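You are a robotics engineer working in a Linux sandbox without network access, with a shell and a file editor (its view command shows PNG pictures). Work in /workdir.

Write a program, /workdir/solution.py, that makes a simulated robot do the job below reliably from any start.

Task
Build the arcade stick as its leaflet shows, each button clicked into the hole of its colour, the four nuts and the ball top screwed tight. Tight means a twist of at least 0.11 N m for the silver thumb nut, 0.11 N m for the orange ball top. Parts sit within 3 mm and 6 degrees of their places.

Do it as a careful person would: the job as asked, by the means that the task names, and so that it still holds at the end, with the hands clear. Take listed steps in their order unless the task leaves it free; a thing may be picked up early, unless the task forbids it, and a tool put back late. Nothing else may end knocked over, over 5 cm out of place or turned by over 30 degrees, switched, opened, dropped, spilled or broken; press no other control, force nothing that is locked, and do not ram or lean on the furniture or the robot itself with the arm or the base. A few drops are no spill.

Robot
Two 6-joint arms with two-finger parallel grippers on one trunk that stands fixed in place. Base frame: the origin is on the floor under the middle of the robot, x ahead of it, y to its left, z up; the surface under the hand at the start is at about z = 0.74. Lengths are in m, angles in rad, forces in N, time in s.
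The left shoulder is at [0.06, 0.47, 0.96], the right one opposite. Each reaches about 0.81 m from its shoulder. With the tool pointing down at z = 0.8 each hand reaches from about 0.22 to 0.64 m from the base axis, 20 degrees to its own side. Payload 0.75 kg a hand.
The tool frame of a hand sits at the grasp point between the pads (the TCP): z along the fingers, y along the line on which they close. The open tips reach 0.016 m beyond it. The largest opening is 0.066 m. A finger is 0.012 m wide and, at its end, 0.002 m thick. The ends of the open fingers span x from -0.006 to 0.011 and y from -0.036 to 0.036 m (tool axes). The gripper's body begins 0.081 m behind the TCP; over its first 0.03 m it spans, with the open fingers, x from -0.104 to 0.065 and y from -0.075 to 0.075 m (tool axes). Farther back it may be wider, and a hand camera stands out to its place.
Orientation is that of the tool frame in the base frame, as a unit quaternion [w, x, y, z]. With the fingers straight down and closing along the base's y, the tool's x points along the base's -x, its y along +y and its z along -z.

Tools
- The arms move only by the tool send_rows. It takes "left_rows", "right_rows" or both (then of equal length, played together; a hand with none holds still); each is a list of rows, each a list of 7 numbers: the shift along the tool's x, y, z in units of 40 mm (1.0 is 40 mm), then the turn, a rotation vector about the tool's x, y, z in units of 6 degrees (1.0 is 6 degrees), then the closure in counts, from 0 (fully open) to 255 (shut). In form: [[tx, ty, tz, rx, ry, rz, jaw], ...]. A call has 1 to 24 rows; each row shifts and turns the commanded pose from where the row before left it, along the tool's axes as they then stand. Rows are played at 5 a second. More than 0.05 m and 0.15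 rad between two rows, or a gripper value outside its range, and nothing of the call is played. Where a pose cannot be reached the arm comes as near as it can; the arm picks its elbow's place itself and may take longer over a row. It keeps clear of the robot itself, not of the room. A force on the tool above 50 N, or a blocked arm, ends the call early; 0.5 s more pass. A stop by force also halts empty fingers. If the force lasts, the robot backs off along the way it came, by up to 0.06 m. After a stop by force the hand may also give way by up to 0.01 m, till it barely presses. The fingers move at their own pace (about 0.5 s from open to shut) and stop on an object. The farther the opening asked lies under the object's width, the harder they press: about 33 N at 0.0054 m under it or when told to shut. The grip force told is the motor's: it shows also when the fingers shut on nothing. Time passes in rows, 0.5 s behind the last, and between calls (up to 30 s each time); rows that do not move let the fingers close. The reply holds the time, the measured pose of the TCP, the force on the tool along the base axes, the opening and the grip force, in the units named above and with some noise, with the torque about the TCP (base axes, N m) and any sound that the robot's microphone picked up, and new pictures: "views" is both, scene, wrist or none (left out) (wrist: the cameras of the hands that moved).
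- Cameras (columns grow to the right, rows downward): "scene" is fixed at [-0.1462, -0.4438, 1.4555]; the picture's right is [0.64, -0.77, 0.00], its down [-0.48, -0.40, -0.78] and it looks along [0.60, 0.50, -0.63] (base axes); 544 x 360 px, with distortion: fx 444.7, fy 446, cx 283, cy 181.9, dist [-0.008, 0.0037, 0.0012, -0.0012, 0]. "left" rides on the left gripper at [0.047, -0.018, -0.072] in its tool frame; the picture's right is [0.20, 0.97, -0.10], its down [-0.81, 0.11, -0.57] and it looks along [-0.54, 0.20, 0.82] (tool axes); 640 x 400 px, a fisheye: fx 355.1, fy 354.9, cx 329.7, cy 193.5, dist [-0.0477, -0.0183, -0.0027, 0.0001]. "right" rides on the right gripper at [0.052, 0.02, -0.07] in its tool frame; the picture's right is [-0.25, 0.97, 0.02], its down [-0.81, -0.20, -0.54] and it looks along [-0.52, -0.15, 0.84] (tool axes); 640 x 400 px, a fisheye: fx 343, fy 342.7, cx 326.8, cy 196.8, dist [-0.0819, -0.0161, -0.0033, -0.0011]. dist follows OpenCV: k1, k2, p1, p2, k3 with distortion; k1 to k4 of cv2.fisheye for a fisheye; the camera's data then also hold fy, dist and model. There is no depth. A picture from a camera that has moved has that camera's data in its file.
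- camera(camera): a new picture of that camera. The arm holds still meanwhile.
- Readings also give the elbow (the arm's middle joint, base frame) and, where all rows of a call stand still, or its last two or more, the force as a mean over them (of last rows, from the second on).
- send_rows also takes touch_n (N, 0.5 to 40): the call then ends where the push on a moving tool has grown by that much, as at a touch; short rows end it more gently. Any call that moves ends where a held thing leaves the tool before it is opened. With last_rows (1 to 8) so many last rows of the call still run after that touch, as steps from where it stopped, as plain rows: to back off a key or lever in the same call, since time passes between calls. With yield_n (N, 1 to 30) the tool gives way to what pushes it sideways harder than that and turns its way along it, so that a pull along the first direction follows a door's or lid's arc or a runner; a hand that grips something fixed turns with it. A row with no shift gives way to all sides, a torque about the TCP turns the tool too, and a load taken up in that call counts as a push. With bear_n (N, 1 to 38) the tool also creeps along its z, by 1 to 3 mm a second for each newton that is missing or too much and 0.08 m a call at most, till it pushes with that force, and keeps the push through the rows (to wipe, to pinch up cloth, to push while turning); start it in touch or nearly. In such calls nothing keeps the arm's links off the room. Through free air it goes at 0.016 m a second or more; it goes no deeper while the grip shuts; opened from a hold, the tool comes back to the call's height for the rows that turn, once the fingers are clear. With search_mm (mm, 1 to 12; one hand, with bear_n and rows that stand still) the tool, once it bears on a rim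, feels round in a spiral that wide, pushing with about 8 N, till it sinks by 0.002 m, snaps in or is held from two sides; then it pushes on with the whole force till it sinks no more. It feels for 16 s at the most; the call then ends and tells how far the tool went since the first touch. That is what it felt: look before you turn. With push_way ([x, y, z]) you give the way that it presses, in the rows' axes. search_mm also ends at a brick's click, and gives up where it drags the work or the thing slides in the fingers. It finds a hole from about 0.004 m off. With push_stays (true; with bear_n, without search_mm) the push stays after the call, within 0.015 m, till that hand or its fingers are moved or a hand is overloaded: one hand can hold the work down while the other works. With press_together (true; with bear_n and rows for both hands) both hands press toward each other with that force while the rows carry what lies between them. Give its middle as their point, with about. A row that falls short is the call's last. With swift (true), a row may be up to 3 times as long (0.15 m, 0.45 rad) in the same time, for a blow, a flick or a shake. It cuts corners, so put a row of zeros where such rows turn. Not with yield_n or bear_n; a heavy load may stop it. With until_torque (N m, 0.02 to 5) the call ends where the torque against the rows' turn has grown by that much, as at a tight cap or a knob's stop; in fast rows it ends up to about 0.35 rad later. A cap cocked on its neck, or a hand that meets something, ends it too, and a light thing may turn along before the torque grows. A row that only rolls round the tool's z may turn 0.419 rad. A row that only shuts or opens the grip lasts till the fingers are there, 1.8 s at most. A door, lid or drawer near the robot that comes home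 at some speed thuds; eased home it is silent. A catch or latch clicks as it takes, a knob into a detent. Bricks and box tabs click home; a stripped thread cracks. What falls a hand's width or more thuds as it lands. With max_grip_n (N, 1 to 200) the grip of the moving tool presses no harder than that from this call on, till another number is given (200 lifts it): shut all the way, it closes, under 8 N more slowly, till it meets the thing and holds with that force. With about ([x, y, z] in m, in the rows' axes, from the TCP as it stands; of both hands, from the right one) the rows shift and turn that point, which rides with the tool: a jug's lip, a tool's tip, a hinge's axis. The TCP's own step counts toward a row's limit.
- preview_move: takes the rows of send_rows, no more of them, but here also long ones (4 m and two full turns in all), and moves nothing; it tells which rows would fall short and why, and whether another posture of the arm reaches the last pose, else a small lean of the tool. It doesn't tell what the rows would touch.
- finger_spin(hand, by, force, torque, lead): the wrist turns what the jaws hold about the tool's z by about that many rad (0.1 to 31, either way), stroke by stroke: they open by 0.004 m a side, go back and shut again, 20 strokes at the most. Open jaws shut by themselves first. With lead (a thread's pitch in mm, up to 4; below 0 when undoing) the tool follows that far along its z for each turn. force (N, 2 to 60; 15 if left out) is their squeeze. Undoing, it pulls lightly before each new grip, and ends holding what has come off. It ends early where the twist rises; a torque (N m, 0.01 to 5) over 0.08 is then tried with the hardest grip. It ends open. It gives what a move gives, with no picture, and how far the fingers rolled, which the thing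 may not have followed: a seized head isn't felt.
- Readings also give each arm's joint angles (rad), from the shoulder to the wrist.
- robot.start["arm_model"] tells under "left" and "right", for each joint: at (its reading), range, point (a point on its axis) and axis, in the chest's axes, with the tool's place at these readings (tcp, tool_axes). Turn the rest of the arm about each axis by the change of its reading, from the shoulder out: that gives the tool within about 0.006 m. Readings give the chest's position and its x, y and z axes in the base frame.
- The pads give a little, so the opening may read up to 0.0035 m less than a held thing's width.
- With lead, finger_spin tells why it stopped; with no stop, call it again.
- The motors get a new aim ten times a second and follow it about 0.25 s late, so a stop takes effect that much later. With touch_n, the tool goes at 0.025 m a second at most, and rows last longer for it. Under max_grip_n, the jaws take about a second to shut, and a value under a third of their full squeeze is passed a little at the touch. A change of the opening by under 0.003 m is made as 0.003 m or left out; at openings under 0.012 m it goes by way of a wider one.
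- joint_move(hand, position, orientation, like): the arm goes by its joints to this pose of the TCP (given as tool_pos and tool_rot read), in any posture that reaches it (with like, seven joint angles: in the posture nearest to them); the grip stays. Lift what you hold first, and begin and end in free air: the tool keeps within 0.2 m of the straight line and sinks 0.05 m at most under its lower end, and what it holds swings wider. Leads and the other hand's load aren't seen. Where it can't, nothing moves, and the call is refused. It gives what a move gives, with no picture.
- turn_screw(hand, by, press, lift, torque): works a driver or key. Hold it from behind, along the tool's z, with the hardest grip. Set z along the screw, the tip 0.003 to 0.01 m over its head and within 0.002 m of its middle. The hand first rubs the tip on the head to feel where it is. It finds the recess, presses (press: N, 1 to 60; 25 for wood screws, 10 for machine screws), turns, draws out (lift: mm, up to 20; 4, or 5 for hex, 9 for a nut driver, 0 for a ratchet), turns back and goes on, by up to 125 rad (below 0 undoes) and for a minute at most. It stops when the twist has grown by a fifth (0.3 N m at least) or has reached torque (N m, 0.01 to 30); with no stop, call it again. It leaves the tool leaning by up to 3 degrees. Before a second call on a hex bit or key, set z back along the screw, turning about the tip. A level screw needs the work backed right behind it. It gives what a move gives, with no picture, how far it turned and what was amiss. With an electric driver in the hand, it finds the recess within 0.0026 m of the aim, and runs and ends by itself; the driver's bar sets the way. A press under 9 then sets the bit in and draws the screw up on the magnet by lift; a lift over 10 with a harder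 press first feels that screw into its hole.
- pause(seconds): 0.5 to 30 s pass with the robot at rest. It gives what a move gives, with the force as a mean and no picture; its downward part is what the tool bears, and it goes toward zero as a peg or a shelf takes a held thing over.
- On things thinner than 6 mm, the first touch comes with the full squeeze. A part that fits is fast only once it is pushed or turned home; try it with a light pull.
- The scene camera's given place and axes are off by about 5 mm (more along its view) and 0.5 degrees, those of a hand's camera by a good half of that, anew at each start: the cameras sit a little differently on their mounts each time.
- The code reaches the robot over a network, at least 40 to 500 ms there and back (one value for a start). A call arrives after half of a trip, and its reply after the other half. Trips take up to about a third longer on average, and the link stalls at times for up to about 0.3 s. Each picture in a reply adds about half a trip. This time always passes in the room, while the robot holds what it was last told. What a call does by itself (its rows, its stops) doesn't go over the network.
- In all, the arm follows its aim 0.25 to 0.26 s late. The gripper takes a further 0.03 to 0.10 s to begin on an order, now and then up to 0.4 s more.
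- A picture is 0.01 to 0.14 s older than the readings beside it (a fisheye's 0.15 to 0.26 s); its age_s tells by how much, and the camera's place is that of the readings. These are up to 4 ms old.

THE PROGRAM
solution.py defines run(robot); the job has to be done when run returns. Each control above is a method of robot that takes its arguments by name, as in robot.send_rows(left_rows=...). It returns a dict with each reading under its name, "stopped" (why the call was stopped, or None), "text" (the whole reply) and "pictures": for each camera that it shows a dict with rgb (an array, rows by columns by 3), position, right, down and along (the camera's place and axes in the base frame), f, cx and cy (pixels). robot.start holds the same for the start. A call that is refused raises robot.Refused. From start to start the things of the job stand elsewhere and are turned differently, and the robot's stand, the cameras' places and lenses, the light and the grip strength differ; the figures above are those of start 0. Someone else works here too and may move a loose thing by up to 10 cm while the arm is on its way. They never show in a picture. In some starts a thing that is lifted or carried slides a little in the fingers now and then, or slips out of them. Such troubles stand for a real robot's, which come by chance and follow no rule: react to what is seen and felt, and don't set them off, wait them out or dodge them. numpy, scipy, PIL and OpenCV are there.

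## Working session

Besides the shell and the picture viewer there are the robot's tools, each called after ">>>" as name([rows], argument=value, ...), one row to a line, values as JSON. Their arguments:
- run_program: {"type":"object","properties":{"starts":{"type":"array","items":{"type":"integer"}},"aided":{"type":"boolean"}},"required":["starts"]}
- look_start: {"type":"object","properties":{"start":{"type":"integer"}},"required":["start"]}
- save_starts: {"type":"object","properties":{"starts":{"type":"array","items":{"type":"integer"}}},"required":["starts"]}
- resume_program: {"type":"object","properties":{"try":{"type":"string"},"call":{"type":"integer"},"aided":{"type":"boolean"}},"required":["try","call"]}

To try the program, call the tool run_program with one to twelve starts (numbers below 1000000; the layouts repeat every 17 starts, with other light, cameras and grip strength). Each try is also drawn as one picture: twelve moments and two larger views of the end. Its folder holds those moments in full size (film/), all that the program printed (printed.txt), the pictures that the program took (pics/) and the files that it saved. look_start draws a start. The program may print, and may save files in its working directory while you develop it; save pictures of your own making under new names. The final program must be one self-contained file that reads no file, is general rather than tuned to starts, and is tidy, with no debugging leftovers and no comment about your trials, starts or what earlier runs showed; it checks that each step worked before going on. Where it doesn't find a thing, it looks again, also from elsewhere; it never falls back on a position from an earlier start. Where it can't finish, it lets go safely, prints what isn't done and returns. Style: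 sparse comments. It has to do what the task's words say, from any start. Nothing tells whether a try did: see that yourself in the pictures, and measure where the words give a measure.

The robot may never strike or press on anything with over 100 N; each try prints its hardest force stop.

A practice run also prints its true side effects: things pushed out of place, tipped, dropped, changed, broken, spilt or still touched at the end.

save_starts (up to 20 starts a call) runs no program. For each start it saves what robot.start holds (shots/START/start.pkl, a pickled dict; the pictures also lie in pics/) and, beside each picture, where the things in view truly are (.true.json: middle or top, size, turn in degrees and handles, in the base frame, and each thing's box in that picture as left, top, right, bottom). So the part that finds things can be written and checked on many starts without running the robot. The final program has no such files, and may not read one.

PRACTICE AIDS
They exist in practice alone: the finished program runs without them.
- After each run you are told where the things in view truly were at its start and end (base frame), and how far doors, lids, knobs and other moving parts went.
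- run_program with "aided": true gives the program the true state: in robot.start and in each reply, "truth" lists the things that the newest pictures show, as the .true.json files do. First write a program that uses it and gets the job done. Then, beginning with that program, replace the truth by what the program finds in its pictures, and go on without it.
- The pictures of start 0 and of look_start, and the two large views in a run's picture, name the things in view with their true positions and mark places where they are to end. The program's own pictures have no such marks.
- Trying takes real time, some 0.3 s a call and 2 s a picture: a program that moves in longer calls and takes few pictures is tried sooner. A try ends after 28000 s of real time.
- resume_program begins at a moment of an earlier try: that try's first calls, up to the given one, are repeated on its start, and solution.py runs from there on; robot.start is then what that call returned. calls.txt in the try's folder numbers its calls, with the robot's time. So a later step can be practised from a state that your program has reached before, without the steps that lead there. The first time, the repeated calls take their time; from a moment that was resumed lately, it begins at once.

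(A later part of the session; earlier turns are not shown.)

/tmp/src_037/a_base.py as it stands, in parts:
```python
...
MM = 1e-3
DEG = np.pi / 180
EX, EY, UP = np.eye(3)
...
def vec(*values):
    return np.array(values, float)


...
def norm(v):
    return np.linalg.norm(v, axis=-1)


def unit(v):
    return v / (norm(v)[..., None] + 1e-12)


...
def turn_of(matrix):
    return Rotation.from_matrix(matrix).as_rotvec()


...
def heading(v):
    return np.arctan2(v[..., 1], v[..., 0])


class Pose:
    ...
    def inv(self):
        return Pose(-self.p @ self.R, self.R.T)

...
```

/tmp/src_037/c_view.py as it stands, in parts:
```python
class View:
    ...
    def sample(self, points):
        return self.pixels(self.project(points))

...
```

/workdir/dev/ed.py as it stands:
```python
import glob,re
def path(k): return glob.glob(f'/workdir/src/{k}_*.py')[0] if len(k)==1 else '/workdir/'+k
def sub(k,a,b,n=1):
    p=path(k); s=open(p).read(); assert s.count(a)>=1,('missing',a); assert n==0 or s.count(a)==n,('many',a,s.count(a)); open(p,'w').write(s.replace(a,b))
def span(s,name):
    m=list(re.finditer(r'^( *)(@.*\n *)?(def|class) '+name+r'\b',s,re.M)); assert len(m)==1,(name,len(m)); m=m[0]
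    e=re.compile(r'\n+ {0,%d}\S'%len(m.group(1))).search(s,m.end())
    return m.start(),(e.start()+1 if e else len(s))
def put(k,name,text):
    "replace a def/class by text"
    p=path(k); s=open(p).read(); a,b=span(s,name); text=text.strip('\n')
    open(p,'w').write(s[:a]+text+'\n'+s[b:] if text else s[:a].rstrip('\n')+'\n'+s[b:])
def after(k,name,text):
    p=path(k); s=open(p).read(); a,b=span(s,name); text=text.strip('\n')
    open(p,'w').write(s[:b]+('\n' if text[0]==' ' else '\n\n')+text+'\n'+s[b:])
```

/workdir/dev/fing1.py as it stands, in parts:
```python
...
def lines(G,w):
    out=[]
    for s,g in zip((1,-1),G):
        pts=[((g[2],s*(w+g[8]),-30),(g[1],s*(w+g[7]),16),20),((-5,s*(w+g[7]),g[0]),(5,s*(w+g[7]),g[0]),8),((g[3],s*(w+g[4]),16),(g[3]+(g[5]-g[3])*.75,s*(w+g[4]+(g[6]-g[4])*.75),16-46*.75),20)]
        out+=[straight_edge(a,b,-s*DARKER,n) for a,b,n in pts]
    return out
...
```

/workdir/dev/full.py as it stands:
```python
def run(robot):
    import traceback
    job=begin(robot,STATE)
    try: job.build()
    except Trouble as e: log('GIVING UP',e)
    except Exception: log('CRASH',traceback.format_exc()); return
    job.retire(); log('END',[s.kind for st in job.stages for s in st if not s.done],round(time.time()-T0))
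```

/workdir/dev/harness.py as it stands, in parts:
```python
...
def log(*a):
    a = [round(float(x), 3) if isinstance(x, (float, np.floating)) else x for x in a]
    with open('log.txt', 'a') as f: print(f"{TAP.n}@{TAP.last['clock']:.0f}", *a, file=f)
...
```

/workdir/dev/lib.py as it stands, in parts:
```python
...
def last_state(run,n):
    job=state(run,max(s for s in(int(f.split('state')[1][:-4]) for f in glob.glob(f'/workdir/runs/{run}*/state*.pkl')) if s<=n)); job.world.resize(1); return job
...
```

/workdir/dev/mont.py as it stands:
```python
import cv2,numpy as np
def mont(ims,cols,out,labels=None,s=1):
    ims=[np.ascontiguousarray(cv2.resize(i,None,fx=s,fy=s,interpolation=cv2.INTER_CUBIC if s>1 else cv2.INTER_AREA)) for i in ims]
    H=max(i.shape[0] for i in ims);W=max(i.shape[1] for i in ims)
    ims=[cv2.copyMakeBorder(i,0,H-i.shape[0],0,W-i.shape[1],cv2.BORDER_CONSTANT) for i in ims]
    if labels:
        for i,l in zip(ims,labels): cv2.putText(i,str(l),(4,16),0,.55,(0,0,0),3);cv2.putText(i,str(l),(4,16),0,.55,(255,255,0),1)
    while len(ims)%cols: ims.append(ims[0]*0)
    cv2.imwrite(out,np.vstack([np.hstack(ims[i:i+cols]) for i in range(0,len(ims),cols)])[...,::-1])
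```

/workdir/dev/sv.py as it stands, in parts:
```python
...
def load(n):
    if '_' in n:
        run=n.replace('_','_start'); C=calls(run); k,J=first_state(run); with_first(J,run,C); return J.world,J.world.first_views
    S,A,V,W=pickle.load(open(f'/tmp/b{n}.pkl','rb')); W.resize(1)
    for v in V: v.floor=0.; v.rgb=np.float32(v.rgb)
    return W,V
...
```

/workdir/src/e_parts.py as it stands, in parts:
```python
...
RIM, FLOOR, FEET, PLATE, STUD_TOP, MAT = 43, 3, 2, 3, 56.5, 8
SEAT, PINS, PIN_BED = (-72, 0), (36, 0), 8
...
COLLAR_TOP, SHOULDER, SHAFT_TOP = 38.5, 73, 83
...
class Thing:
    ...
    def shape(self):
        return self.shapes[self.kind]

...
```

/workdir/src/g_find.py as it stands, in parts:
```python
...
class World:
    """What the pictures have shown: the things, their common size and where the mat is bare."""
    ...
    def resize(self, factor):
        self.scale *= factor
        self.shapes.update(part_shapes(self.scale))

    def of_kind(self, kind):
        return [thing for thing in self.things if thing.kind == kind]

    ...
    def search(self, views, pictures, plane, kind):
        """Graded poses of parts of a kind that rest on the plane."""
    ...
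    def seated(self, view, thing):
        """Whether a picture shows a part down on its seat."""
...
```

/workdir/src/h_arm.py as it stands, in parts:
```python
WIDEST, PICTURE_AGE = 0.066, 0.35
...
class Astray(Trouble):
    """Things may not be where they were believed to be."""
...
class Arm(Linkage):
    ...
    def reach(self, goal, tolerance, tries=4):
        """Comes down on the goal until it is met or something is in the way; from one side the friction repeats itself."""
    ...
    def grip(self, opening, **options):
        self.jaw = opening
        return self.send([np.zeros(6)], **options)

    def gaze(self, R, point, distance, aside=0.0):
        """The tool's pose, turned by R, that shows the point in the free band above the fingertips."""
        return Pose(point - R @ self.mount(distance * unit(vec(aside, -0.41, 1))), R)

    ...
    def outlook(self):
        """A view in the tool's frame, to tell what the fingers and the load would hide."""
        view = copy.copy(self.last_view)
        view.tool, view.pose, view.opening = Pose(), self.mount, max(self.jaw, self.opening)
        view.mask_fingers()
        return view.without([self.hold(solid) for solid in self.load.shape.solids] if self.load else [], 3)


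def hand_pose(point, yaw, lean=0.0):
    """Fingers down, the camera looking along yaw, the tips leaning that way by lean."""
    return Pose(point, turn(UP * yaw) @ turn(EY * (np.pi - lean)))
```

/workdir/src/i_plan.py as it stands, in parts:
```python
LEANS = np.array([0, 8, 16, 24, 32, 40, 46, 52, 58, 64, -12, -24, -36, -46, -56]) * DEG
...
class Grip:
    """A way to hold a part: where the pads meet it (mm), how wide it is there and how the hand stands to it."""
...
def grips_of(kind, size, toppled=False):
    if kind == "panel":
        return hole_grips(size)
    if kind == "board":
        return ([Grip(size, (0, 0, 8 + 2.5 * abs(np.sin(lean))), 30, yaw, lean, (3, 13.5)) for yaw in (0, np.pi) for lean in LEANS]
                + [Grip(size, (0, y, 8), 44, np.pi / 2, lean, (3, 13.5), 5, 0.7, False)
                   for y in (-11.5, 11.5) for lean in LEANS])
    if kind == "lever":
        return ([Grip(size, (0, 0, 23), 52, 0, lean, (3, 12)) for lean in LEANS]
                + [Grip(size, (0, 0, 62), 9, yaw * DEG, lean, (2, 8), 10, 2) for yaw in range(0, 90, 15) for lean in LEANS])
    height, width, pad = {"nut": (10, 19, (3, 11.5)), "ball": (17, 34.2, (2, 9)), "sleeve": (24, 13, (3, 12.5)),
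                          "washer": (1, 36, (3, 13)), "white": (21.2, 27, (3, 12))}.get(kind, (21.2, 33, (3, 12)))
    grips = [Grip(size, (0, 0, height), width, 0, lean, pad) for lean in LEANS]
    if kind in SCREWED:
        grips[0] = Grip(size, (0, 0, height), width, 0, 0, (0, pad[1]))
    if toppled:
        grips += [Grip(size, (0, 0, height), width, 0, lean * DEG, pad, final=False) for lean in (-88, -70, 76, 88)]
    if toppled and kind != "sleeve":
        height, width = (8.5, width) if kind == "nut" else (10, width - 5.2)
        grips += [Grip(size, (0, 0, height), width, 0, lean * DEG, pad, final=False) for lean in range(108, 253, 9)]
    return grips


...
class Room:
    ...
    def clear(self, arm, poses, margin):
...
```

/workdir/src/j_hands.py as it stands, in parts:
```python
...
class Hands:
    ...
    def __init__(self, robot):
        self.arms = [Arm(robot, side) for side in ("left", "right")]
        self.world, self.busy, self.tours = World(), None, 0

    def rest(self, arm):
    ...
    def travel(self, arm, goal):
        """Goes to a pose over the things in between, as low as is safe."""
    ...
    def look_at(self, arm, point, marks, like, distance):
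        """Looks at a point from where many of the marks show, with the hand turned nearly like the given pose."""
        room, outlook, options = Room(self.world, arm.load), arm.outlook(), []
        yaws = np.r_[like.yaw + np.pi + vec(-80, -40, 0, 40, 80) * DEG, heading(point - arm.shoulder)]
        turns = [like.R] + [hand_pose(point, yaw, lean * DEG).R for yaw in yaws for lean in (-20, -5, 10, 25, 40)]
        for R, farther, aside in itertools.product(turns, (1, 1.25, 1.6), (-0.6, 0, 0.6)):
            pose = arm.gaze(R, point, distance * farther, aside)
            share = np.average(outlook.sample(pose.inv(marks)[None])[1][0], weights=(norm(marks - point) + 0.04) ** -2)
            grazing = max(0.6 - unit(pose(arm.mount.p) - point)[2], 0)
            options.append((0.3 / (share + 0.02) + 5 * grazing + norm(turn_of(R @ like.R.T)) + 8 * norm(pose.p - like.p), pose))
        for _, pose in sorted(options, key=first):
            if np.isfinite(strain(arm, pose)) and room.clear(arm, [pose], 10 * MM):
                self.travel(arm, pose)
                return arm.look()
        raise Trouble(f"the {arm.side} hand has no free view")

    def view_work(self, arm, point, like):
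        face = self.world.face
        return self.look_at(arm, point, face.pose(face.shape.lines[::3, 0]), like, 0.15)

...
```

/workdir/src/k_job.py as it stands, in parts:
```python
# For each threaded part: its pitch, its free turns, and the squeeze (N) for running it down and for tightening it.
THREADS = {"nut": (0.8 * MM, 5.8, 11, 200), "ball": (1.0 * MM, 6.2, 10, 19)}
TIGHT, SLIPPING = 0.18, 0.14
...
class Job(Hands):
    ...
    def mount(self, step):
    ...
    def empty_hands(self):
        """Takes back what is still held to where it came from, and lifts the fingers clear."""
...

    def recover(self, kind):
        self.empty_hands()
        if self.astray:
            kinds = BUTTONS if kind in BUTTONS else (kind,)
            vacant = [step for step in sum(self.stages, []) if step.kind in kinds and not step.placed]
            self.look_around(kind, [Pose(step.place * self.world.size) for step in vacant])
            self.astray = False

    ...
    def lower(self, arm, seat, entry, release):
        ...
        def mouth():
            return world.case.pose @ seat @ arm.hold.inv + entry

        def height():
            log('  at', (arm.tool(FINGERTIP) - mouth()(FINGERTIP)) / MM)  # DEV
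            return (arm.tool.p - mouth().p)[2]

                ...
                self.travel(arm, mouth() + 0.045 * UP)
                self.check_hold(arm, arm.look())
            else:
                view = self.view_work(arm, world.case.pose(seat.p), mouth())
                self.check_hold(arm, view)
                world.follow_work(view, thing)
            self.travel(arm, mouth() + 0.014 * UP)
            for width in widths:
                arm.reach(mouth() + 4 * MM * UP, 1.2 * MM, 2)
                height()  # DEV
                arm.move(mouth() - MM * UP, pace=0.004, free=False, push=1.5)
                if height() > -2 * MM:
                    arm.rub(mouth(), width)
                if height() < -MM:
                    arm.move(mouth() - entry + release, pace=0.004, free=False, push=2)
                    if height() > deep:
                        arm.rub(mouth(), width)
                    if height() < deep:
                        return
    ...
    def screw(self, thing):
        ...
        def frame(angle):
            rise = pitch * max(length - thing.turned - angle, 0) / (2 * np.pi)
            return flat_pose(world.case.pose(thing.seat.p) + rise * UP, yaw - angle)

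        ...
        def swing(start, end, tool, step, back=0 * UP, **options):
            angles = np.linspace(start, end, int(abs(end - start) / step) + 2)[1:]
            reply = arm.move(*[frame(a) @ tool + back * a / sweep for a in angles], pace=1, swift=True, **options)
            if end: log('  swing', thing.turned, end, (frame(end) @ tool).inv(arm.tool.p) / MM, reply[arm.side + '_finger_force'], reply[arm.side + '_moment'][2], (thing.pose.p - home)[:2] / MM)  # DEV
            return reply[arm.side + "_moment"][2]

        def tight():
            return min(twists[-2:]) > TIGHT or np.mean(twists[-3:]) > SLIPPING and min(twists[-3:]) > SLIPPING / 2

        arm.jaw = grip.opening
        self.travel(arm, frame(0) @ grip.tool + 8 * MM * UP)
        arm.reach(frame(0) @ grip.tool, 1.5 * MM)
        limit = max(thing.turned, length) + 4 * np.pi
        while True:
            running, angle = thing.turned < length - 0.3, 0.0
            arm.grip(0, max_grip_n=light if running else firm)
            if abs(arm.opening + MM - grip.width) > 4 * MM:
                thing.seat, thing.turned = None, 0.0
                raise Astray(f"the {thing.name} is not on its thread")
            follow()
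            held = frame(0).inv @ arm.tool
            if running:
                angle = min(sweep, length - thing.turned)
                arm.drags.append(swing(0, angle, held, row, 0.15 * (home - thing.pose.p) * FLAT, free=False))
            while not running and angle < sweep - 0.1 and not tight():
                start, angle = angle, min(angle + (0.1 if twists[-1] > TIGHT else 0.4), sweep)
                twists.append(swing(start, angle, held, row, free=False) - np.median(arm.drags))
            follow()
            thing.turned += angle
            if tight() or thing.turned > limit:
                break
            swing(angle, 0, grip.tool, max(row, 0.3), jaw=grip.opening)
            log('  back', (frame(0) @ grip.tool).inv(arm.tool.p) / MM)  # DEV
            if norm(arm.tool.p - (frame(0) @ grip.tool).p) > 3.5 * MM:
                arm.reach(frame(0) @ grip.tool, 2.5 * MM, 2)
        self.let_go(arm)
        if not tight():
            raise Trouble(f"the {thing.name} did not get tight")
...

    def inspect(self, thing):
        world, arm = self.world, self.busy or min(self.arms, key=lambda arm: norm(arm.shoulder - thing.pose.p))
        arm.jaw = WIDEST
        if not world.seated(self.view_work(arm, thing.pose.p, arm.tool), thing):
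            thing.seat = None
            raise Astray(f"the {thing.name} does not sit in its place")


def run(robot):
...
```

View /workdir/v/a.png

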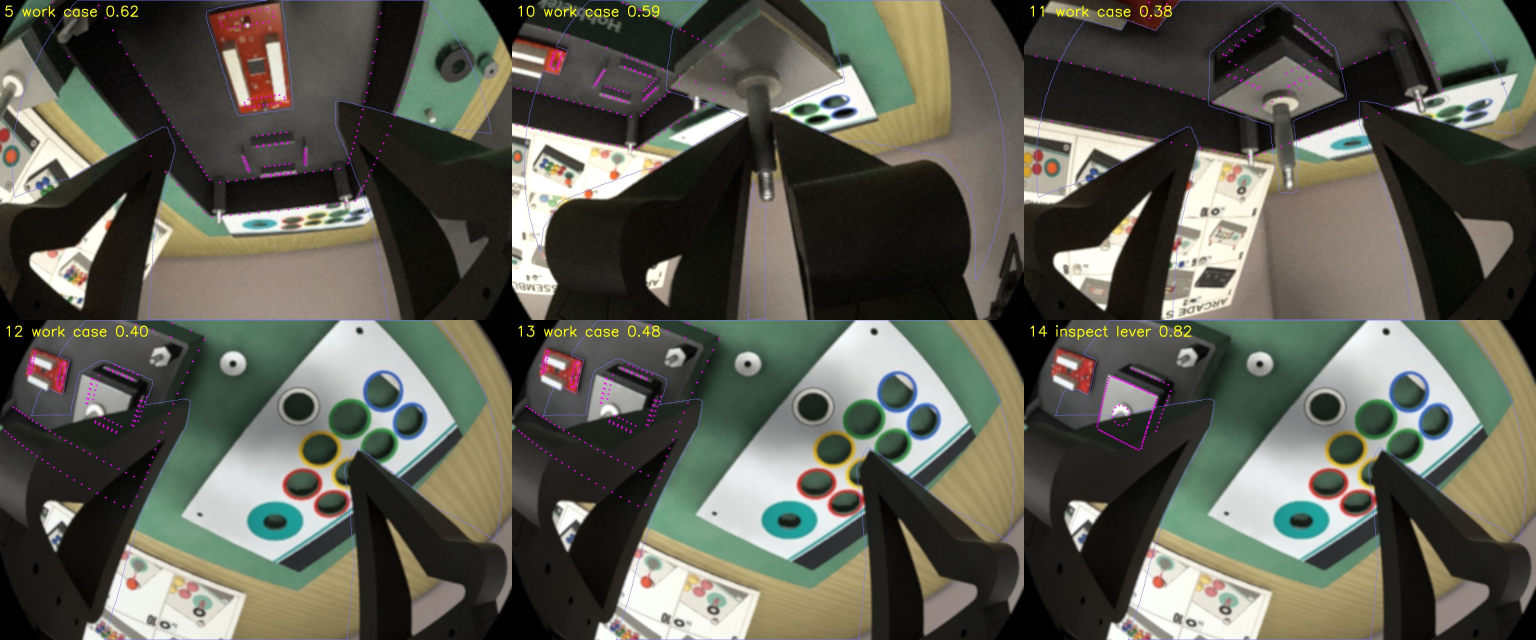

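```bash
cd /workdir && awk -F@ '$1+0>=912 && $1+0<=990' runs/038_start122/log.txt | grep -v "CHECKP\|hardest\|stops so far" | sed 's/  */ /g; s/\[ /[/g; s/ \]/]/g; s/\(\.[0-9][0-9]\)[0-9]*/\1/g' | cut -c1-130 | head -50; for r in 037_start120 037_start130 037_start135 037_start145 038_start124 038_start133; do echo $r; grep -A60 "LEG ball.*True" runs/$r/log.txt | grep swing | awk '{print $3"+"$4}' | tr '\n' ' '; echo;  grep -A80 "LEG ball.*True" runs/$r/log.txt | grep swing | sed 's/.*\] \([0-9.]*\) \([-0-9.]*\) \[.*/\2/' | tr '\n' ' '; echo; done
```

```text
912@1775 #108 work panel 0.77/0.25 [0.14 -0.11 -0.14] [0. -0. 0.1]
912@1775 #109 inspect washer 0.95/0.71 [0.02 -0.14 1.15] [-0. -0. -0.]
912@1775 LEG ball left 0 True [385.06 73.5 738.9] [529.8 194.74 815.67] 0.27
914@1779 #110 refind ball 0.96/1.00 [-0.31 -0.04 0.24] [0. 0. -1.5] 0.96
918@1785 gripped ball 30.8 31.84 [-0.31 0.02 0.44]
919@1786 rose [-0.4 1.05 18.35]
921@1787 #111 hold ball 0.92/0.70 [-0.4 0.2 0.54] [-0. -0. -0.1] 0.92 0.90
923@1791 #112 hold ball 0.92/0.70 [-0.13 0.07 -0.11] [-0. -0. -0.2] 0.92 0.92
923@1791 #113 work panel 0.81/0.22 [0.05 -0.18 0.18] [-0. -0. 0.]
926@1796 at [-0.28 0.02 3.71]
927@1797 at [-0.33 0.41 0.13]
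928@1802 at [-1.71 1.24 -4.12]
929@1804 at [-1.54 1.19 -4.13]
929@1804 at [-1.54 1.19 -4.13]
930@1806 STROKES left 0.0 5.65
935@1819 swing 0.0 5.65 [-0.28 -0.45 -0.12] 8.6 0.15 [-0.18 -0.13]
936@1823 back [1.7 -1.11 -3.32]
939@1830 swing 5.65 5.65 [0.06 -0.74 0.17] 8.9 0.12 [-0.17 0.23]
940@1834 back [-1.35 -0.9 -0.8]
942@1839 swing 11.31 5.65 [-0.06 -0.01 -0.08] 8.7 0.11 [0.03 0.9]
943@1843 back [-0.45 0.75 -0.57]
945@1849 swing 16.96 5.65 [-0.22 -0.36 -0.19] 8.2 0.1 [-0.45 0.57]
946@1853 back [-0.26 0.68 1.03]
948@1858 swing 22.61 5.65 [-0.67 -0.11 0.22] 8.2 0.14 [-0.34 0.92]
949@1862 back [-0.03 -0.11 -2.39]
951@1868 >> send_rows stopped in row 15 (left hand): the held thing left the tool; the commanded pose is now the measured one
951@1868 SETBACK the left arm: stopped in row 15 (left hand): the held thing left the tool; the commanded pose is now the measured
952@1870 STROKES left 0.0 5.65
962@1892 >> send_rows stopped in row 6 (left hand): the held thing left the tool; the commanded pose is now the measured one
962@1892 SETBACK the left arm: stopped in row 6 (left hand): the held thing left the tool; the commanded pose is now the measured 
963@1893 STROKES left 0.0 5.65
972@1910 >> send_rows stopped in row 6 (left hand): the held thing left the tool; the commanded pose is now the measured one
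972@1910 SETBACK the left arm: stopped in row 6 (left hand): the held thing left the tool; the commanded pose is now the measured 
973@1912 STROKES left 0.0 5.65
979@1926 swing 28.27 5.65 [3.09 -0.7 0.49] 8.0 0.31 [-0.55 -0.4]
980@1930 back [-0.52 1.27 0.81]
982@1935 >> send_rows stopped in row 7 (left hand): the held thing left the tool; the commanded pose is now the measured one
982@1935 SETBACK the left arm: stopped in row 7 (left hand): the held thing left the tool; the commanded pose is now the measured 
983@1937 STROKES left 0.0 5.65
037_start120
0.0+1.78 1.78+1.78 3.56+1.78 5.341+1.78 7.121+1.78 8.901+1.78 10.681+1.78 12.462+1.78 14.242+1.78 16.022+1.78 17.802+1.78 19.583+1.78 21.363+1.78 23.143+1.78 24.923+1.78 26.704+1.78 28.484+1.78 30.264+1.78 32.044+1.78 33.824+1.78 35.605+0.838 36.442+0.4 36.442+0.8 36.442+1.2 36.442+1.6 36.442+1.78 38.223+0.4 38.223+0.8 38.223+1.2 38.223+1.6 38.223+1.78 40.003+0.4 40.003+0.8 40.003+1.2 40.003+1.6 40.003+1.78 41.783+0.4 41.783+0.8 41.783+1.2 41.783+1.6 41.783+1.78 43.563+0.4 43.563+0.8 43.563+1.2 43.563+1.6 43.563+1.78 45.344+0.1 45.344+0.5 45.344+0.9 
0.05 0.12 0.12 0.1 0.13 0.08 0.11 0.13 0.11 0.12 0.03 0.15 0.09 0.14 0.08 0.14 0.13 0.08 0.11 0.09 0.07 0.17 0.09 0.04 0.12 0.11 0.1 0.04 -0.03 0.06 0.12 0.15 0.06 0.08 0.13 0.11 0.12 0.08 0.11 0.12 0.14 0.19 0.16 0.16 0.21 0.34 0.15 0.25 0.19 0.23 0.25 0.21 0.12 0.13 0.14 0.24 0.19 0.18 0.17 0.2 0.21 0.21 0.21 0.21 0.21 0.32 
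037_start130


037_start135
0.0+5.655 5.655+5.655 11.31+5.655 16.965+5.655 22.619+5.655 28.274+5.655 33.929+2.513 36.442+0.4 36.442+0.8 36.442+1.2 36.442+1.6 36.442+2.0 36.442+2.4 36.442+2.8 36.442+3.2 36.442+3.6 36.442+4.0 36.442+4.4 36.442+4.8 36.442+5.2 36.442+5.6 42.042+0.4 42.042+0.8 42.042+1.2 42.042+1.6 42.042+2.0 42.042+2.4 42.042+2.8 42.042+3.2 42.042+3.6 42.042+4.0 42.042+4.4 42.042+4.8 42.042+5.2 42.042+5.6 47.642+0.4 47.642+0.8 47.642+1.2 47.642+1.6 47.642+2.0 47.642+2.4 47.642+2.8 47.642+3.2 47.642+3.6 47.642+4.0 47.642+4.4 
0.17 0.12 0.11 0.14 0.19 0.11 0.15 0.08 0.14 0.13 0.1 0.15 0.14 0.14 0.11 0.12 0.14 0.12 0.1 0.1 0.12 0.17 0.14 0.11 0.17 0.15 0.17 0.26 0.23 0.19 0.25 0.24 0.19 0.27 0.21 0.28 0.28 0.24 0.27 0.24 0.28 0.22 0.23 0.23 0.3 0.09 0.13 0.29 0.24 0.19 0.22 0.26 0.2 0.28 0.26 0.21 0.19 0.25 0.24 0.16 0.19 0.26 
037_start145


038_start124
0.0+5.655 5.655+5.655 11.31+5.655 16.965+5.655 22.619+5.655 28.274+5.655 33.929+5.027 38.956+0.4 38.956+0.8 38.956+0.9 
0.12 0.08 0.14 0.16 0.12 0.1 0.22 0.25 0.31 0.25 
038_start133
0.0+5.655 5.655+5.655 11.31+5.655 16.965+5.655 22.619+5.655 28.274+5.655 33.929+5.027 38.956+0.4 38.956+0.8 38.956+1.2 
0.17 0.12 0.1 0.11 0.07 0.18 0.23 0.22 0.29 0.41 
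```

```bash
cd /workdir && cat > dev/tw.py <<'E'
import sys,re,glob,numpy as np
for a in sys.argv[1:]:
  for f in sorted(glob.glob('/workdir/runs/'+a.replace('_','_start')+'*/log.txt')):
    seq=[];kind=''
    def fl():
        if seq:
            run=[m for t,e,g,m in seq if g<14]; d=np.median(run) if run else 0
            print(f[14:-8],kind,head,f'end {seq[-1][0]+seq[-1][1]:.1f} drag {d:.2f} n{len(seq)-len(run)} |',' '.join(f"{m-d:.2f}{'*'*(g<14)}"[1 if m>=d else 0:] for t,e,g,m in seq[-9:]))
        seq.clear()
    for l in open(f):
        w=l.split()
        if len(w)<2: continue
        if w[1]=='LEG': fl(); kind=w[2]
        if w[1]=='STROKES': fl(); head=f'{w[2][0]}{float(w[3]):.0f}/{float(w[4]):.1f}'
        if w[1]=='swing':
            m=re.search(r'\] ([\d.]+) ([-\d.]+) \[',l); seq.append((float(w[2]),float(w[3]),float(m[1]),float(m[2])))
    fl()
E
python3 dev/tw.py 037 038
```

```text
037_start120 nut r24/2.2 end 36.9 drag 0.10 n2 | .01* .00* -0.01* -0.01* .01* .07* .04* .21 .20
037_start120 nut l40/0.7 end 37.3 drag 0.10 n3 | -0.01* .02* .01* .04* -0.15* -0.07* .14 .24 .11
037_start120 nut r0/5.7 end 36.9 drag 0.09 n2 | .00* -0.01* .03* -0.02* .03* .03* -0.03* .20 .20
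037_start120 nut l0/5.7 end 37.3 drag 0.09 n3 | .00* .02* .00* -0.03* .03* .05* -0.03 .24 .28
037_start120 ball l32/1.8 end 47.0 drag 0.12 n0 | .04* .04* .09* .22* .03* .13* .07* .11* .13*
037_start120 ball l32/1.8 end 52.4 drag 0.21 n0 | -0.03* -0.04* -0.01* .00* .00* .00* .00* .00* .11*
037_start130 nut l0/5.7 end 5.7 drag 0.10 n0 | .00*
037_start130 nut l0/5.7 end 28.3 drag 0.10 n0 | .01* .00* .01* -0.01* .00*
037_start130 nut l0/5.7 end 36.9 drag 0.21 n2 | .02* -0.03* .21 .23
037_start130 nut l0/5.7 end 37.3 drag 0.10 n3 | .00* -0.02* .03* -0.01* .05* .13* .17 .29 .31
037_start130 nut l0/5.7 end 37.3 drag 0.14 n3 | .01* .00* .02* .00* -0.03* .02* .12 .19 -0.08
037_start130 nut l0/5.7 end 37.7 drag 0.12 n4 | .06* .00* .00* -0.05* .03* -0.07 .16 .36 .25
037_start130 nut l0/5.7 end 37.3 drag 0.00 n3 | .17 .40 .31
037_start135 nut l40/1.5 end 38.7 drag 0.15 n6 | -0.01* .00* .00* .04 -0.08 .02 .15 .16 .16
037_start135 nut l0/5.7 end 40.9 drag 0.12 n12 | -0.02 -0.01 -0.01 -0.01 -0.02 -0.01 .03 .22 .23
037_start135 nut l0/5.7 end 41.3 drag 0.11 n13 | .04 .03 .00 .00 .04 .00 .18 .27 .21
037_start135 nut l0/5.7 end 41.2 drag 0.14 n12 | -0.05 .00 -0.04 .00 -0.05 .00 .04 .07 .11
037_start135 nut l0/5.7 end 38.0 drag 0.00 n4 | .30 .19 -0.06 .18
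037_start135 nut l0/5.7 end 36.9 drag 0.00 n2 | .37 .37
037_start135 ball l0/5.7 end 47.6 drag 0.14 n0 | .03* .12* .09* .05* .11* .10* .05* .13* .07*
037_start135 ball l0/5.7 end 52.4 drag 0.24 n0 | .03* .00* .04* -0.02* -0.01* -0.01* .06* -0.15* -0.11*
037_start135 ball l0/5.7 end 58.4 drag 0.24 n0 | .01* -0.01* .02* .05* .01* -0.02* -0.09* -0.19* -0.07*
037_start135 ball l0/5.7 end 54.4 drag 0.20 n0 | .00* -0.10* .02*
037_start135 ball l0/5.7 end 55.2 drag 0.25 n0 | .01* .03* -0.04* -0.15* .00*
037_start135 ball l0/5.7 end 62.5 drag 0.24 n0 | -0.05* -0.01* -0.02* -0.02* -0.07* .03* -0.04* -0.07* -0.10*
037_start135 ball l0/5.7 end 61.6 drag 0.28 n0 | -0.01* .00* -0.05* -0.03* .02* .00* .02*
037_start145 nut r40/1.0 end 34.6 drag 0.10 n0 | -0.01* -0.16* .01* .03* .03* .03* -0.04* .03* .09*
037_start145 nut r40/1.2 end 36.9 drag 0.17 n2 | .01* -0.01* .21 .13
037_start145 nut l32/1.8 end 36.9 drag 0.10 n2 | .00* -0.01* -0.01* .00* .02* .05* -0.02* .23 .36
037_start145 nut l24/2.1 end 36.9 drag 0.11 n2 | .04* -0.01* .00* .00* -0.04* .09* .09* .22 .27
037_start145 nut l0/5.7 end 36.9 drag 0.11 n2 | .05* .00* -0.03* .00* -0.03* -0.01* .04* .36 .44
038_start122 nut l40/1.5 end 40.9 drag 0.10 n13 | .06 -0.07 -0.03 .02 .05 .06 .15 .24 .12
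038_start122 nut l8/2.9 end 40.7 drag 0.10 n12 | -0.07 -0.02 -0.01 .00 -0.01 .04 .11 .24 .27
038_start122 nut l0/5.7 end 40.1 drag 0.10 n10 | .01 .03 .01 .00 .00 .01 .11 .33 .24
038_start122 nut l0/5.8 end 39.7 drag 0.10 n9 | -0.01 .02 -0.03 .06 .05 .06 .01 .21 .18
038_start122 ball l0/5.7 end 28.3 drag 0.12 n0 | .03* .00* -0.01* -0.02* .02*
038_start122 ball l0/5.7 end 33.9 drag 0.31 n0 | .00*
038_start124 nut r40/1.6 end 41.3 drag 0.10 n13 | .01 -0.07 -0.05 .03 .04 -0.07 .06 .21 .28
038_start124 nut l0/5.7 end 42.1 drag 0.10 n15 | .01 -0.02 .01 .01 .00 -0.02 .03 .24 .22
038_start124 nut l0/5.8 end 43.5 drag 0.09 n19 | .00 -0.03 .04 .03 .01 .13 .06 .30 .21
038_start124 nut l0/5.7 end 41.7 drag 0.11 n14 | .03 -0.01 .00 .01 -0.02 -0.02 .05 .23 .31
038_start124 ball l0/5.7 end 39.9 drag 0.12 n3 | -0.04* .02* .04* .00* -0.02* .10* .13 .19 .13
038_start133 nut r32/1.8 end 49.4 drag 0.08 n37 | -0.01 .01 -0.04 -0.01 -0.03 .03 .15 .23 .22
038_start133 nut l8/2.5 end 48.2 drag 0.10 n33 | -0.02 .00 -0.01 -0.01 .05 .04 .12 .34 .32
038_start133 nut l0/5.7 end 46.5 drag 0.10 n26 | -0.02 .03 .02 .02 -0.02 .03 .15 .31 .28
038_start133 nut l0/5.7 end 46.1 drag 0.11 n25 | .02 .03 .00 -0.03 -0.04 .00 .18 .40 .24
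038_start133 ball l0/5.7 end 28.3 drag 0.11 n0 | .06* .01* -0.01* .00* -0.04*
038_start133 ball l0/5.7 end 40.2 drag 0.21 n3 | -0.03* .02* .01 .08 .20
```

```bash
cd /workdir && cat > /tmp/e1.py <<'E'
import sys; sys.path.insert(0,'dev')
from ed import *
# inspect views
put('j','view_work','''
    def view_work(self, arm, point, like=None):
        """Looks at a point of the work: closely with the hand nearly like a given pose, or else widely."""
        face, distance = self.world.face, 0.15 if like else 0.2
        like = like or arm.gaze(hand_pose(point, heading(point - arm.shoulder), 12 * DEG).R, point, distance)
        return self.look_at(arm, point, face.pose(face.shape.lines[::3, 0]), like, distance)
''')
sub('j','''        self.world, self.busy, self.tours = World(), None, 0
''','''        self.world, self.busy, self.tours, self.poor_views = World(), None, 0, []
''')
sub('j','''            options.append((0.3 / (share + 0.02) + 5 * grazing + norm(turn_of(R @ like.R.T)) + 8 * norm(pose.p - like.p), pose))
''','''            poor = sum(norm(pose(arm.mount.p) - eye) < 0.03 for eye in self.poor_views)
            effort = norm(turn_of(R @ like.R.T)) + 8 * norm(pose.p - like.p)
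            options.append((0.3 / (share + 0.02) + 5 * grazing + poor + effort, pose))
''')
put('k','inspect','''
    def inspect(self, thing):
        arm = min(self.arms, key=lambda arm: norm(arm.shoulder - thing.middle) + 0.08 * (arm is not self.busy))
        arm.jaw = WIDEST
        if not self.world.seated(self.view_work(arm, thing.middle), thing):
            thing.seat = None
            raise Astray(f"the {thing.name} does not sit in its place")
''')
sub('k','''    def recover(self, kind):
        self.empty_hands()
''','''    def recover(self, kind):
        if self.busy is not None:
            self.poor_views.append(self.busy.last_view.pose.p)
        self.empty_hands()
''')
# threads
sub('k','"ball": (1.0 * MM, 6.2, 10, 19)','"ball": (1.0 * MM, 4.9, 10, 19)')
sub('k','''            rise = pitch * max(length - thing.turned - angle, 0) / (2 * np.pi)''','''            rise = pitch * max(length - turned - angle, 0) / (2 * np.pi)''')
sub('k',"log('  swing', thing.turned,","log('  swing', turned,")
sub('k','''        arm.jaw = grip.opening
        self.travel(arm, frame(0)''','''        arm.jaw, turned = grip.opening, thing.turned
        self.travel(arm, frame(0)''')
sub('k','''        limit = max(thing.turned, length) + 4 * np.pi
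        while True:
            running, angle = thing.turned < length - 0.3, 0.0
''','''        limit = max(turned, length) + 7 * np.pi
        while True:
            running, angle = turned < length - 0.3, 0.0
''')
sub('k','''                angle = min(sweep, length - thing.turned)
''','''                angle = min(sweep, length - turned)
                thing.turned += angle
''')
sub('k','''            thing.turned += angle
            if tight() or thing.turned > limit:''','''            thing.turned = turned = turned + angle
            if tight() or turned > limit:''')
# nuts seen end-on
sub('i','''    grips = [Grip(size, (0, 0, height), width, 0, lean, pad) for lean in LEANS]
''','''    # Leaning far back, the camera sees a nut end-on and cannot tell how deep it sits in the fingers.
    grips = [Grip(size, (0, 0, height), width, 0, lean, pad, final=kind != "nut" or lean > -0.5) for lean in LEANS]
''')
# line up higher
sub('k','''                arm.reach(mouth() + 4 * MM * UP, 1.2 * MM, 2)
                height()  # DEV
''','''                # The sleeve has to pass the shaft's threaded tip before it meets its guide.
                for rise in (14, 4) if thing.kind == "sleeve" else (4,):
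                    arm.reach(mouth() + rise * MM * UP, 1.2 * MM, 2)
                    height()  # DEV
''')
E
python3 /tmp/e1.py && cat dev/planall.sh && cat mk.py
```

```text
cd /workdir/dev; export OMP_NUM_THREADS=1
python3 plan0.py 036_116 102 103 104 105 106 107 108 109 > /tmp/p1 2>&1 & python3 plan0.py 110 111 112 113 114 115 117 118 > /tmp/p2 2>&1; wait; sort -n /tmp/p1 /tmp/p2 | cut -c1-330
import sys,glob,zlib,base64
s=''.join(open(f).read() for f in sorted(glob.glob('/workdir/src/[a-z]_*.py')))
if len(sys.argv)>1:
    s+=open('/workdir/dev/harness.py').read()+open(sys.argv[1]).read()+'\n'
    for a in sys.argv[2:]: s+=('STATE=%r'%base64.b64encode(zlib.compress(open(a,'rb').read())) if a.endswith('.pkl') else a)+'\n'
else: s=''.join(l for l in s.splitlines(True) if '# DEV' not in l)
compile(s,'solution.py','exec'); open('/workdir/solution.py','w').write(s)
```

```bash
cd /workdir && cat dev/plan0.py; ls runs | tr '\n' ' '; ls /tmp/*.pkl dev/*.pkl cache 2>/dev/null | head -30
```

```text
from lib import *
for n in sys.argv[1:]:
    
    if '_' in n: J=last_state(n.replace('_','_start'),50); W,arms=J.world,J.arms; n=n.split('_')[1]
    else: S,A,V,W=pickle.load(open(f'/tmp/b{n}.pkl','rb')); arms=list(A.values())
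    t0=time.time(); out=[]
    W.resize(1); W.misses=[]
    top=RIM+PLATE
    steps=[('board',(*PINS,PIN_BED),0),('lever',(*SEAT,FLOOR),0),('panel',(0,0,RIM),0)]+[('nut',(*s,top),4.5) for s in STUDS[::-1]]+[(c,(*p,top-20.3),12) for c,p in HOLES]+[('sleeve',(*SEAT,FLOOR+COLLAR_TOP),20),('washer',(*SEAT,top),8),('ball',(*SEAT,FLOOR+SHOULDER),5)]
    for k,p,rest in steps:
        seat=Pose(vec(*p)*W.size); goal=W.case.pose@seat; t=[t for t in W.of_kind(k) if t.seat is None][0]; s=k[:3]+('_' if t.pose.tilt>.5 else ':')
        for i in range(3):
            l=plan_leg(W,arms,t,goal+rest*W.size*UP)
            if not np.isfinite(l.cost): s+='XXXXXXXX'; break
            s+=f'{l.arm.side[0]}{l.grip.lean/DEG:.0f}{chr(42)*int(l.grip.cost==2)}({l.cost:.0f})'; t.pose=l.end
            if l.final: break
        t.pose=goal; t.seat=seat
        if k in SCREWED:
            try: a,g,y,sw=plan_strokes(W,arms,t); s+=f'[{a.side[0]}{g.lean/DEG:.0f} {sw:.1f}]'
            except Trouble: s+='[XX]'
        if 'X' in s or '_' in s or k in('board','lever','panel') or l.cost>4.5 or k in SCREWED and sw<2: out.append(s)
    print(int(n)%17,' '.join(out),round(time.time()-t0),flush=True)
002_start0 003_start0 004_start0 005_start0 006_start0 008_start102 008_start103 008_start104 008_start105 009_start106 009_start107 009_start108 009_start109 009_start110 009_start111 009_start112 009_start113 009_start114 009_start115 009_start117 009_start118 010_start0 011_start0 012_start0 012_start103 013_start104 013_start114 014_start104 015_start104 016_start104 016_start114 017_start114 018_start104 018_start114 019_start104 020_start104 020_start114 021_start114 022_start104 022_start114 023_start114 024_start114 025_start114 026_start114 027_start114 028_start114 029_start114 030_start114 031_start114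 032_start114 033_start114 034_start119 034_start121 035_start119 036_start116 036_start128 037_start120 037_start130 037_start135 037_start145 038_start122 038_start124 038_start132 038_start133 /tmp/R.pkl
/tmp/b102.pkl
/tmp/b103.pkl
/tmp/b104.pkl
/tmp/b105.pkl
/tmp/b106.pkl
/tmp/b107.pkl
/tmp/b108.pkl
/tmp/b109.pkl
/tmp/b110.pkl
/tmp/b111.pkl
/tmp/b112.pkl
/tmp/b113.pkl
/tmp/b114.pkl
/tmp/b115.pkl
/tmp/b117.pkl
/tmp/b118.pkl
dev/case5.pkl
dev/fing.pkl
dev/g5.pkl
dev/g6.pkl
```

```bash
cd /workdir && export OMP_NUM_THREADS=1 && grep -n "poor_views\|7 \* np.pi\|lean > -0.5" src/*.py | cut -c1-140; cat > dev/insp.py <<'E'
from lib import *
# which view the inspection picks, on every layout
J=last_state('038_start132',100)
for n in sys.argv[1:]:
    S,A,V,W=pickle.load(open(f'/tmp/b{n}.pkl','rb')); W.resize(1); W.misses=[]; J.world=W; J.poor_views=[]; J.busy=None; out=[]
    top=RIM+PLATE
    for k,p in [('board',(*PINS,PIN_BED)),('lever',(*SEAT,FLOOR)),('panel',(0,0,RIM)),('sleeve',(*SEAT,FLOOR+COLLAR_TOP)),('washer',(*SEAT,top))]:
        t=W.of_kind(k)[0]; t.seat=Pose(vec(*p)*W.size); t.pose=W.case.pose@t.seat
        for busy in J.arms:
            arm=min(J.arms,key=lambda arm:norm(arm.shoulder-t.middle)+.08*(arm is not busy))
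            if arm is not busy: continue
            arm.jaw=WIDEST; arm.load=None; got=[]
            J.travel=lambda a,p: got.append(p); arm.look=lambda:None
            J.view_work(arm,t.middle); P=got[0]; eye=P(arm.mount.p); o=arm.outlook()
            sh=o.sample(P.inv(W.face.pose(W.face.shape.lines[::3,0]))[None])[1].mean()
            own=o.sample(P.inv(np.vstack(t.solids))[None])[1].mean()
            out.append(f"{k[:3]}:{arm.side[0]} d{norm(eye-t.middle):.2f} a{np.arccos(unit(eye-t.middle)[2])/DEG:.0f} s{sh:.1f}/{own:.1f}".replace('0.','.'))
    print(int(n)%17,' '.join(out),flush=True)
E
cd dev && python3 insp.py 102 103 104 105 106 107 108 109 110 111 112 113 114 115 117 118
```

```text
src/i_plan.py:40:    grips = [Grip(size, (0, 0, height), width, 0, lean, pad, final=kind != "nut" or lean > -0.5) for lean in LEANS]
src/j_hands.py:25:        self.world, self.busy, self.tours, self.poor_views = World(), None, 0, []
src/j_hands.py:96:            poor = sum(norm(pose(arm.mount.p) - eye) < 0.03 for eye in self.poor_views)
src/k_job.py:87:            self.poor_views.append(self.busy.last_view.pose.p)
src/k_job.py:212:        limit = max(turned, length) + 7 * np.pi
0 boa:l d.20 a28 s.7/1.0 boa:r d.20 a39 s.7/1.0 lev:l d.20 a28 s.8/1.0 pan:l d.20 a28 s.9/.8 sle:l d.20 a28 s.7/1.0 was:l d.20 a28 s.7/1.0
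1 boa:l d.20 a41 s.7/1.0 boa:r d.20 a26 s.7/1.0 lev:l d.20 a41 s.8/1.0 lev:r d.25 a39 s.7/1.0 pan:l d.20 a41 s.9/.8 pan:r d.20 a39 s.8/.8 sle:l d.20 a41 s.8/1.0 sle:r d.20 a54 s.5/1.0 was:l d.20 a41 s.8/1.0 was:r d.25 a39 s.6/1.0
2 boa:l d.20 a28 s.7/1.0 lev:l d.20 a28 s.8/1.0 pan:l d.20 a28 s.9/.8 sle:l d.20 a28 s.7/1.0 was:l d.20 a28 s.7/1.0
3 boa:l d.20 a28 s.8/1.0 lev:l d.20 a28 s.7/1.0 pan:l d.20 a28 s.9/.8 sle:l d.20 a28 s.8/1.0 was:l d.20 a28 s.8/1.0
4 boa:l d.20 a28 s.8/1.0 lev:l d.20 a28 s.7/1.0 pan:l d.20 a28 s.9/.8 sle:l d.20 a28 s.8/1.0 was:l d.20 a28 s.8/1.0
5 boa:l d.20 a28 s.7/1.0 lev:l d.20 a28 s.7/1.0 pan:l d.20 a28 s.8/.5 sle:l d.20 a28 s.8/1.0 was:l d.20 a28 s.8/1.0
6 boa:l d.25 a28 s.8/1.0 boa:r d.20 a39 s.7/1.0 lev:l d.20 a28 s.8/1.0 pan:l d.20 a28 s.9/.8 pan:r d.20 a39 s.8/.8 sle:l d.20 a28 s.7/1.0 was:l d.20 a28 s.7/1.0
7 boa:l d.20 a28 s.6/1.0 boa:r d.25 a26 s.8/1.0 lev:l d.20 a28 s.7/1.0 pan:l d.20 a28 s.8/.8 sle:l d.20 a28 s.6/1.0 was:l d.20 a28 s.6/1.0
8 boa:l d.20 a28 s.6/1.0 boa:r d.20 a26 s.7/1.0 lev:l d.20 a28 s.8/1.0 pan:l d.20 a28 s.8/.8 pan:r d.20 a39 s.8/.8 sle:l d.20 a28 s.7/1.0 was:l d.20 a28 s.6/1.0
9 boa:l d.20 a28 s.8/1.0 boa:r d.25 a39 s.9/1.0 lev:l d.20 a28 s.7/1.0 pan:l d.20 a28 s.9/.5 sle:l d.20 a28 s.8/1.0 was:l d.20 a28 s.8/1.0
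10 boa:l d.20 a28 s.6/1.0 lev:l d.20 a28 s.7/1.0 pan:l d.20 a28 s.8/.8 sle:l d.20 a28 s.6/1.0 was:l d.20 a28 s.6/1.0
11 boa:l d.20 a28 s.7/1.0 lev:l d.20 a28 s.8/1.0 pan:l d.20 a28 s.9/.8 sle:l d.20 a28 s.8/1.0 was:l d.20 a28 s.7/1.0
12 boa:l d.20 a28 s.7/1.0 lev:l d.20 a28 s.7/1.0 pan:l d.20 a28 s.9/.8 sle:l d.20 a28 s.8/1.0 was:l d.20 a28 s.7/1.0
13 boa:l d.20 a41 s.8/1.0 boa:r d.20 a26 s.7/1.0 lev:l d.20 a41 s.8/1.0 lev:r d.25 a39 s.7/1.0 pan:l d.20 a41 s.9/.8 pan:r d.20 a39 s.8/.8 sle:l d.20 a41 s.9/1.0 sle:r d.20 a54 s.5/1.0 was:l d.20 a41 s.8/1.0 was:r d.25 a39 s.6/1.0
15 boa:l d.20 a41 s.8/1.0 boa:r d.20 a26 s.7/1.0 lev:l d.20 a28 s.8/1.0 pan:l d.25 a28 s.9/.8 pan:r d.20 a39 s.8/.8 sle:l d.20 a28 s.7/1.0 was:l d.20 a28 s.7/1.0
16 boa:l d.20 a28 s.7/1.0 lev:l d.20 a28 s.8/1.0 pan:l d.20 a28 s.9/.8 sle:l d.20 a28 s.7/1.0 was:l d.20 a28 s.7/1.0
```

```bash
cd /workdir && python3 mk.py dev/full.py
```

```text
(no output)
```

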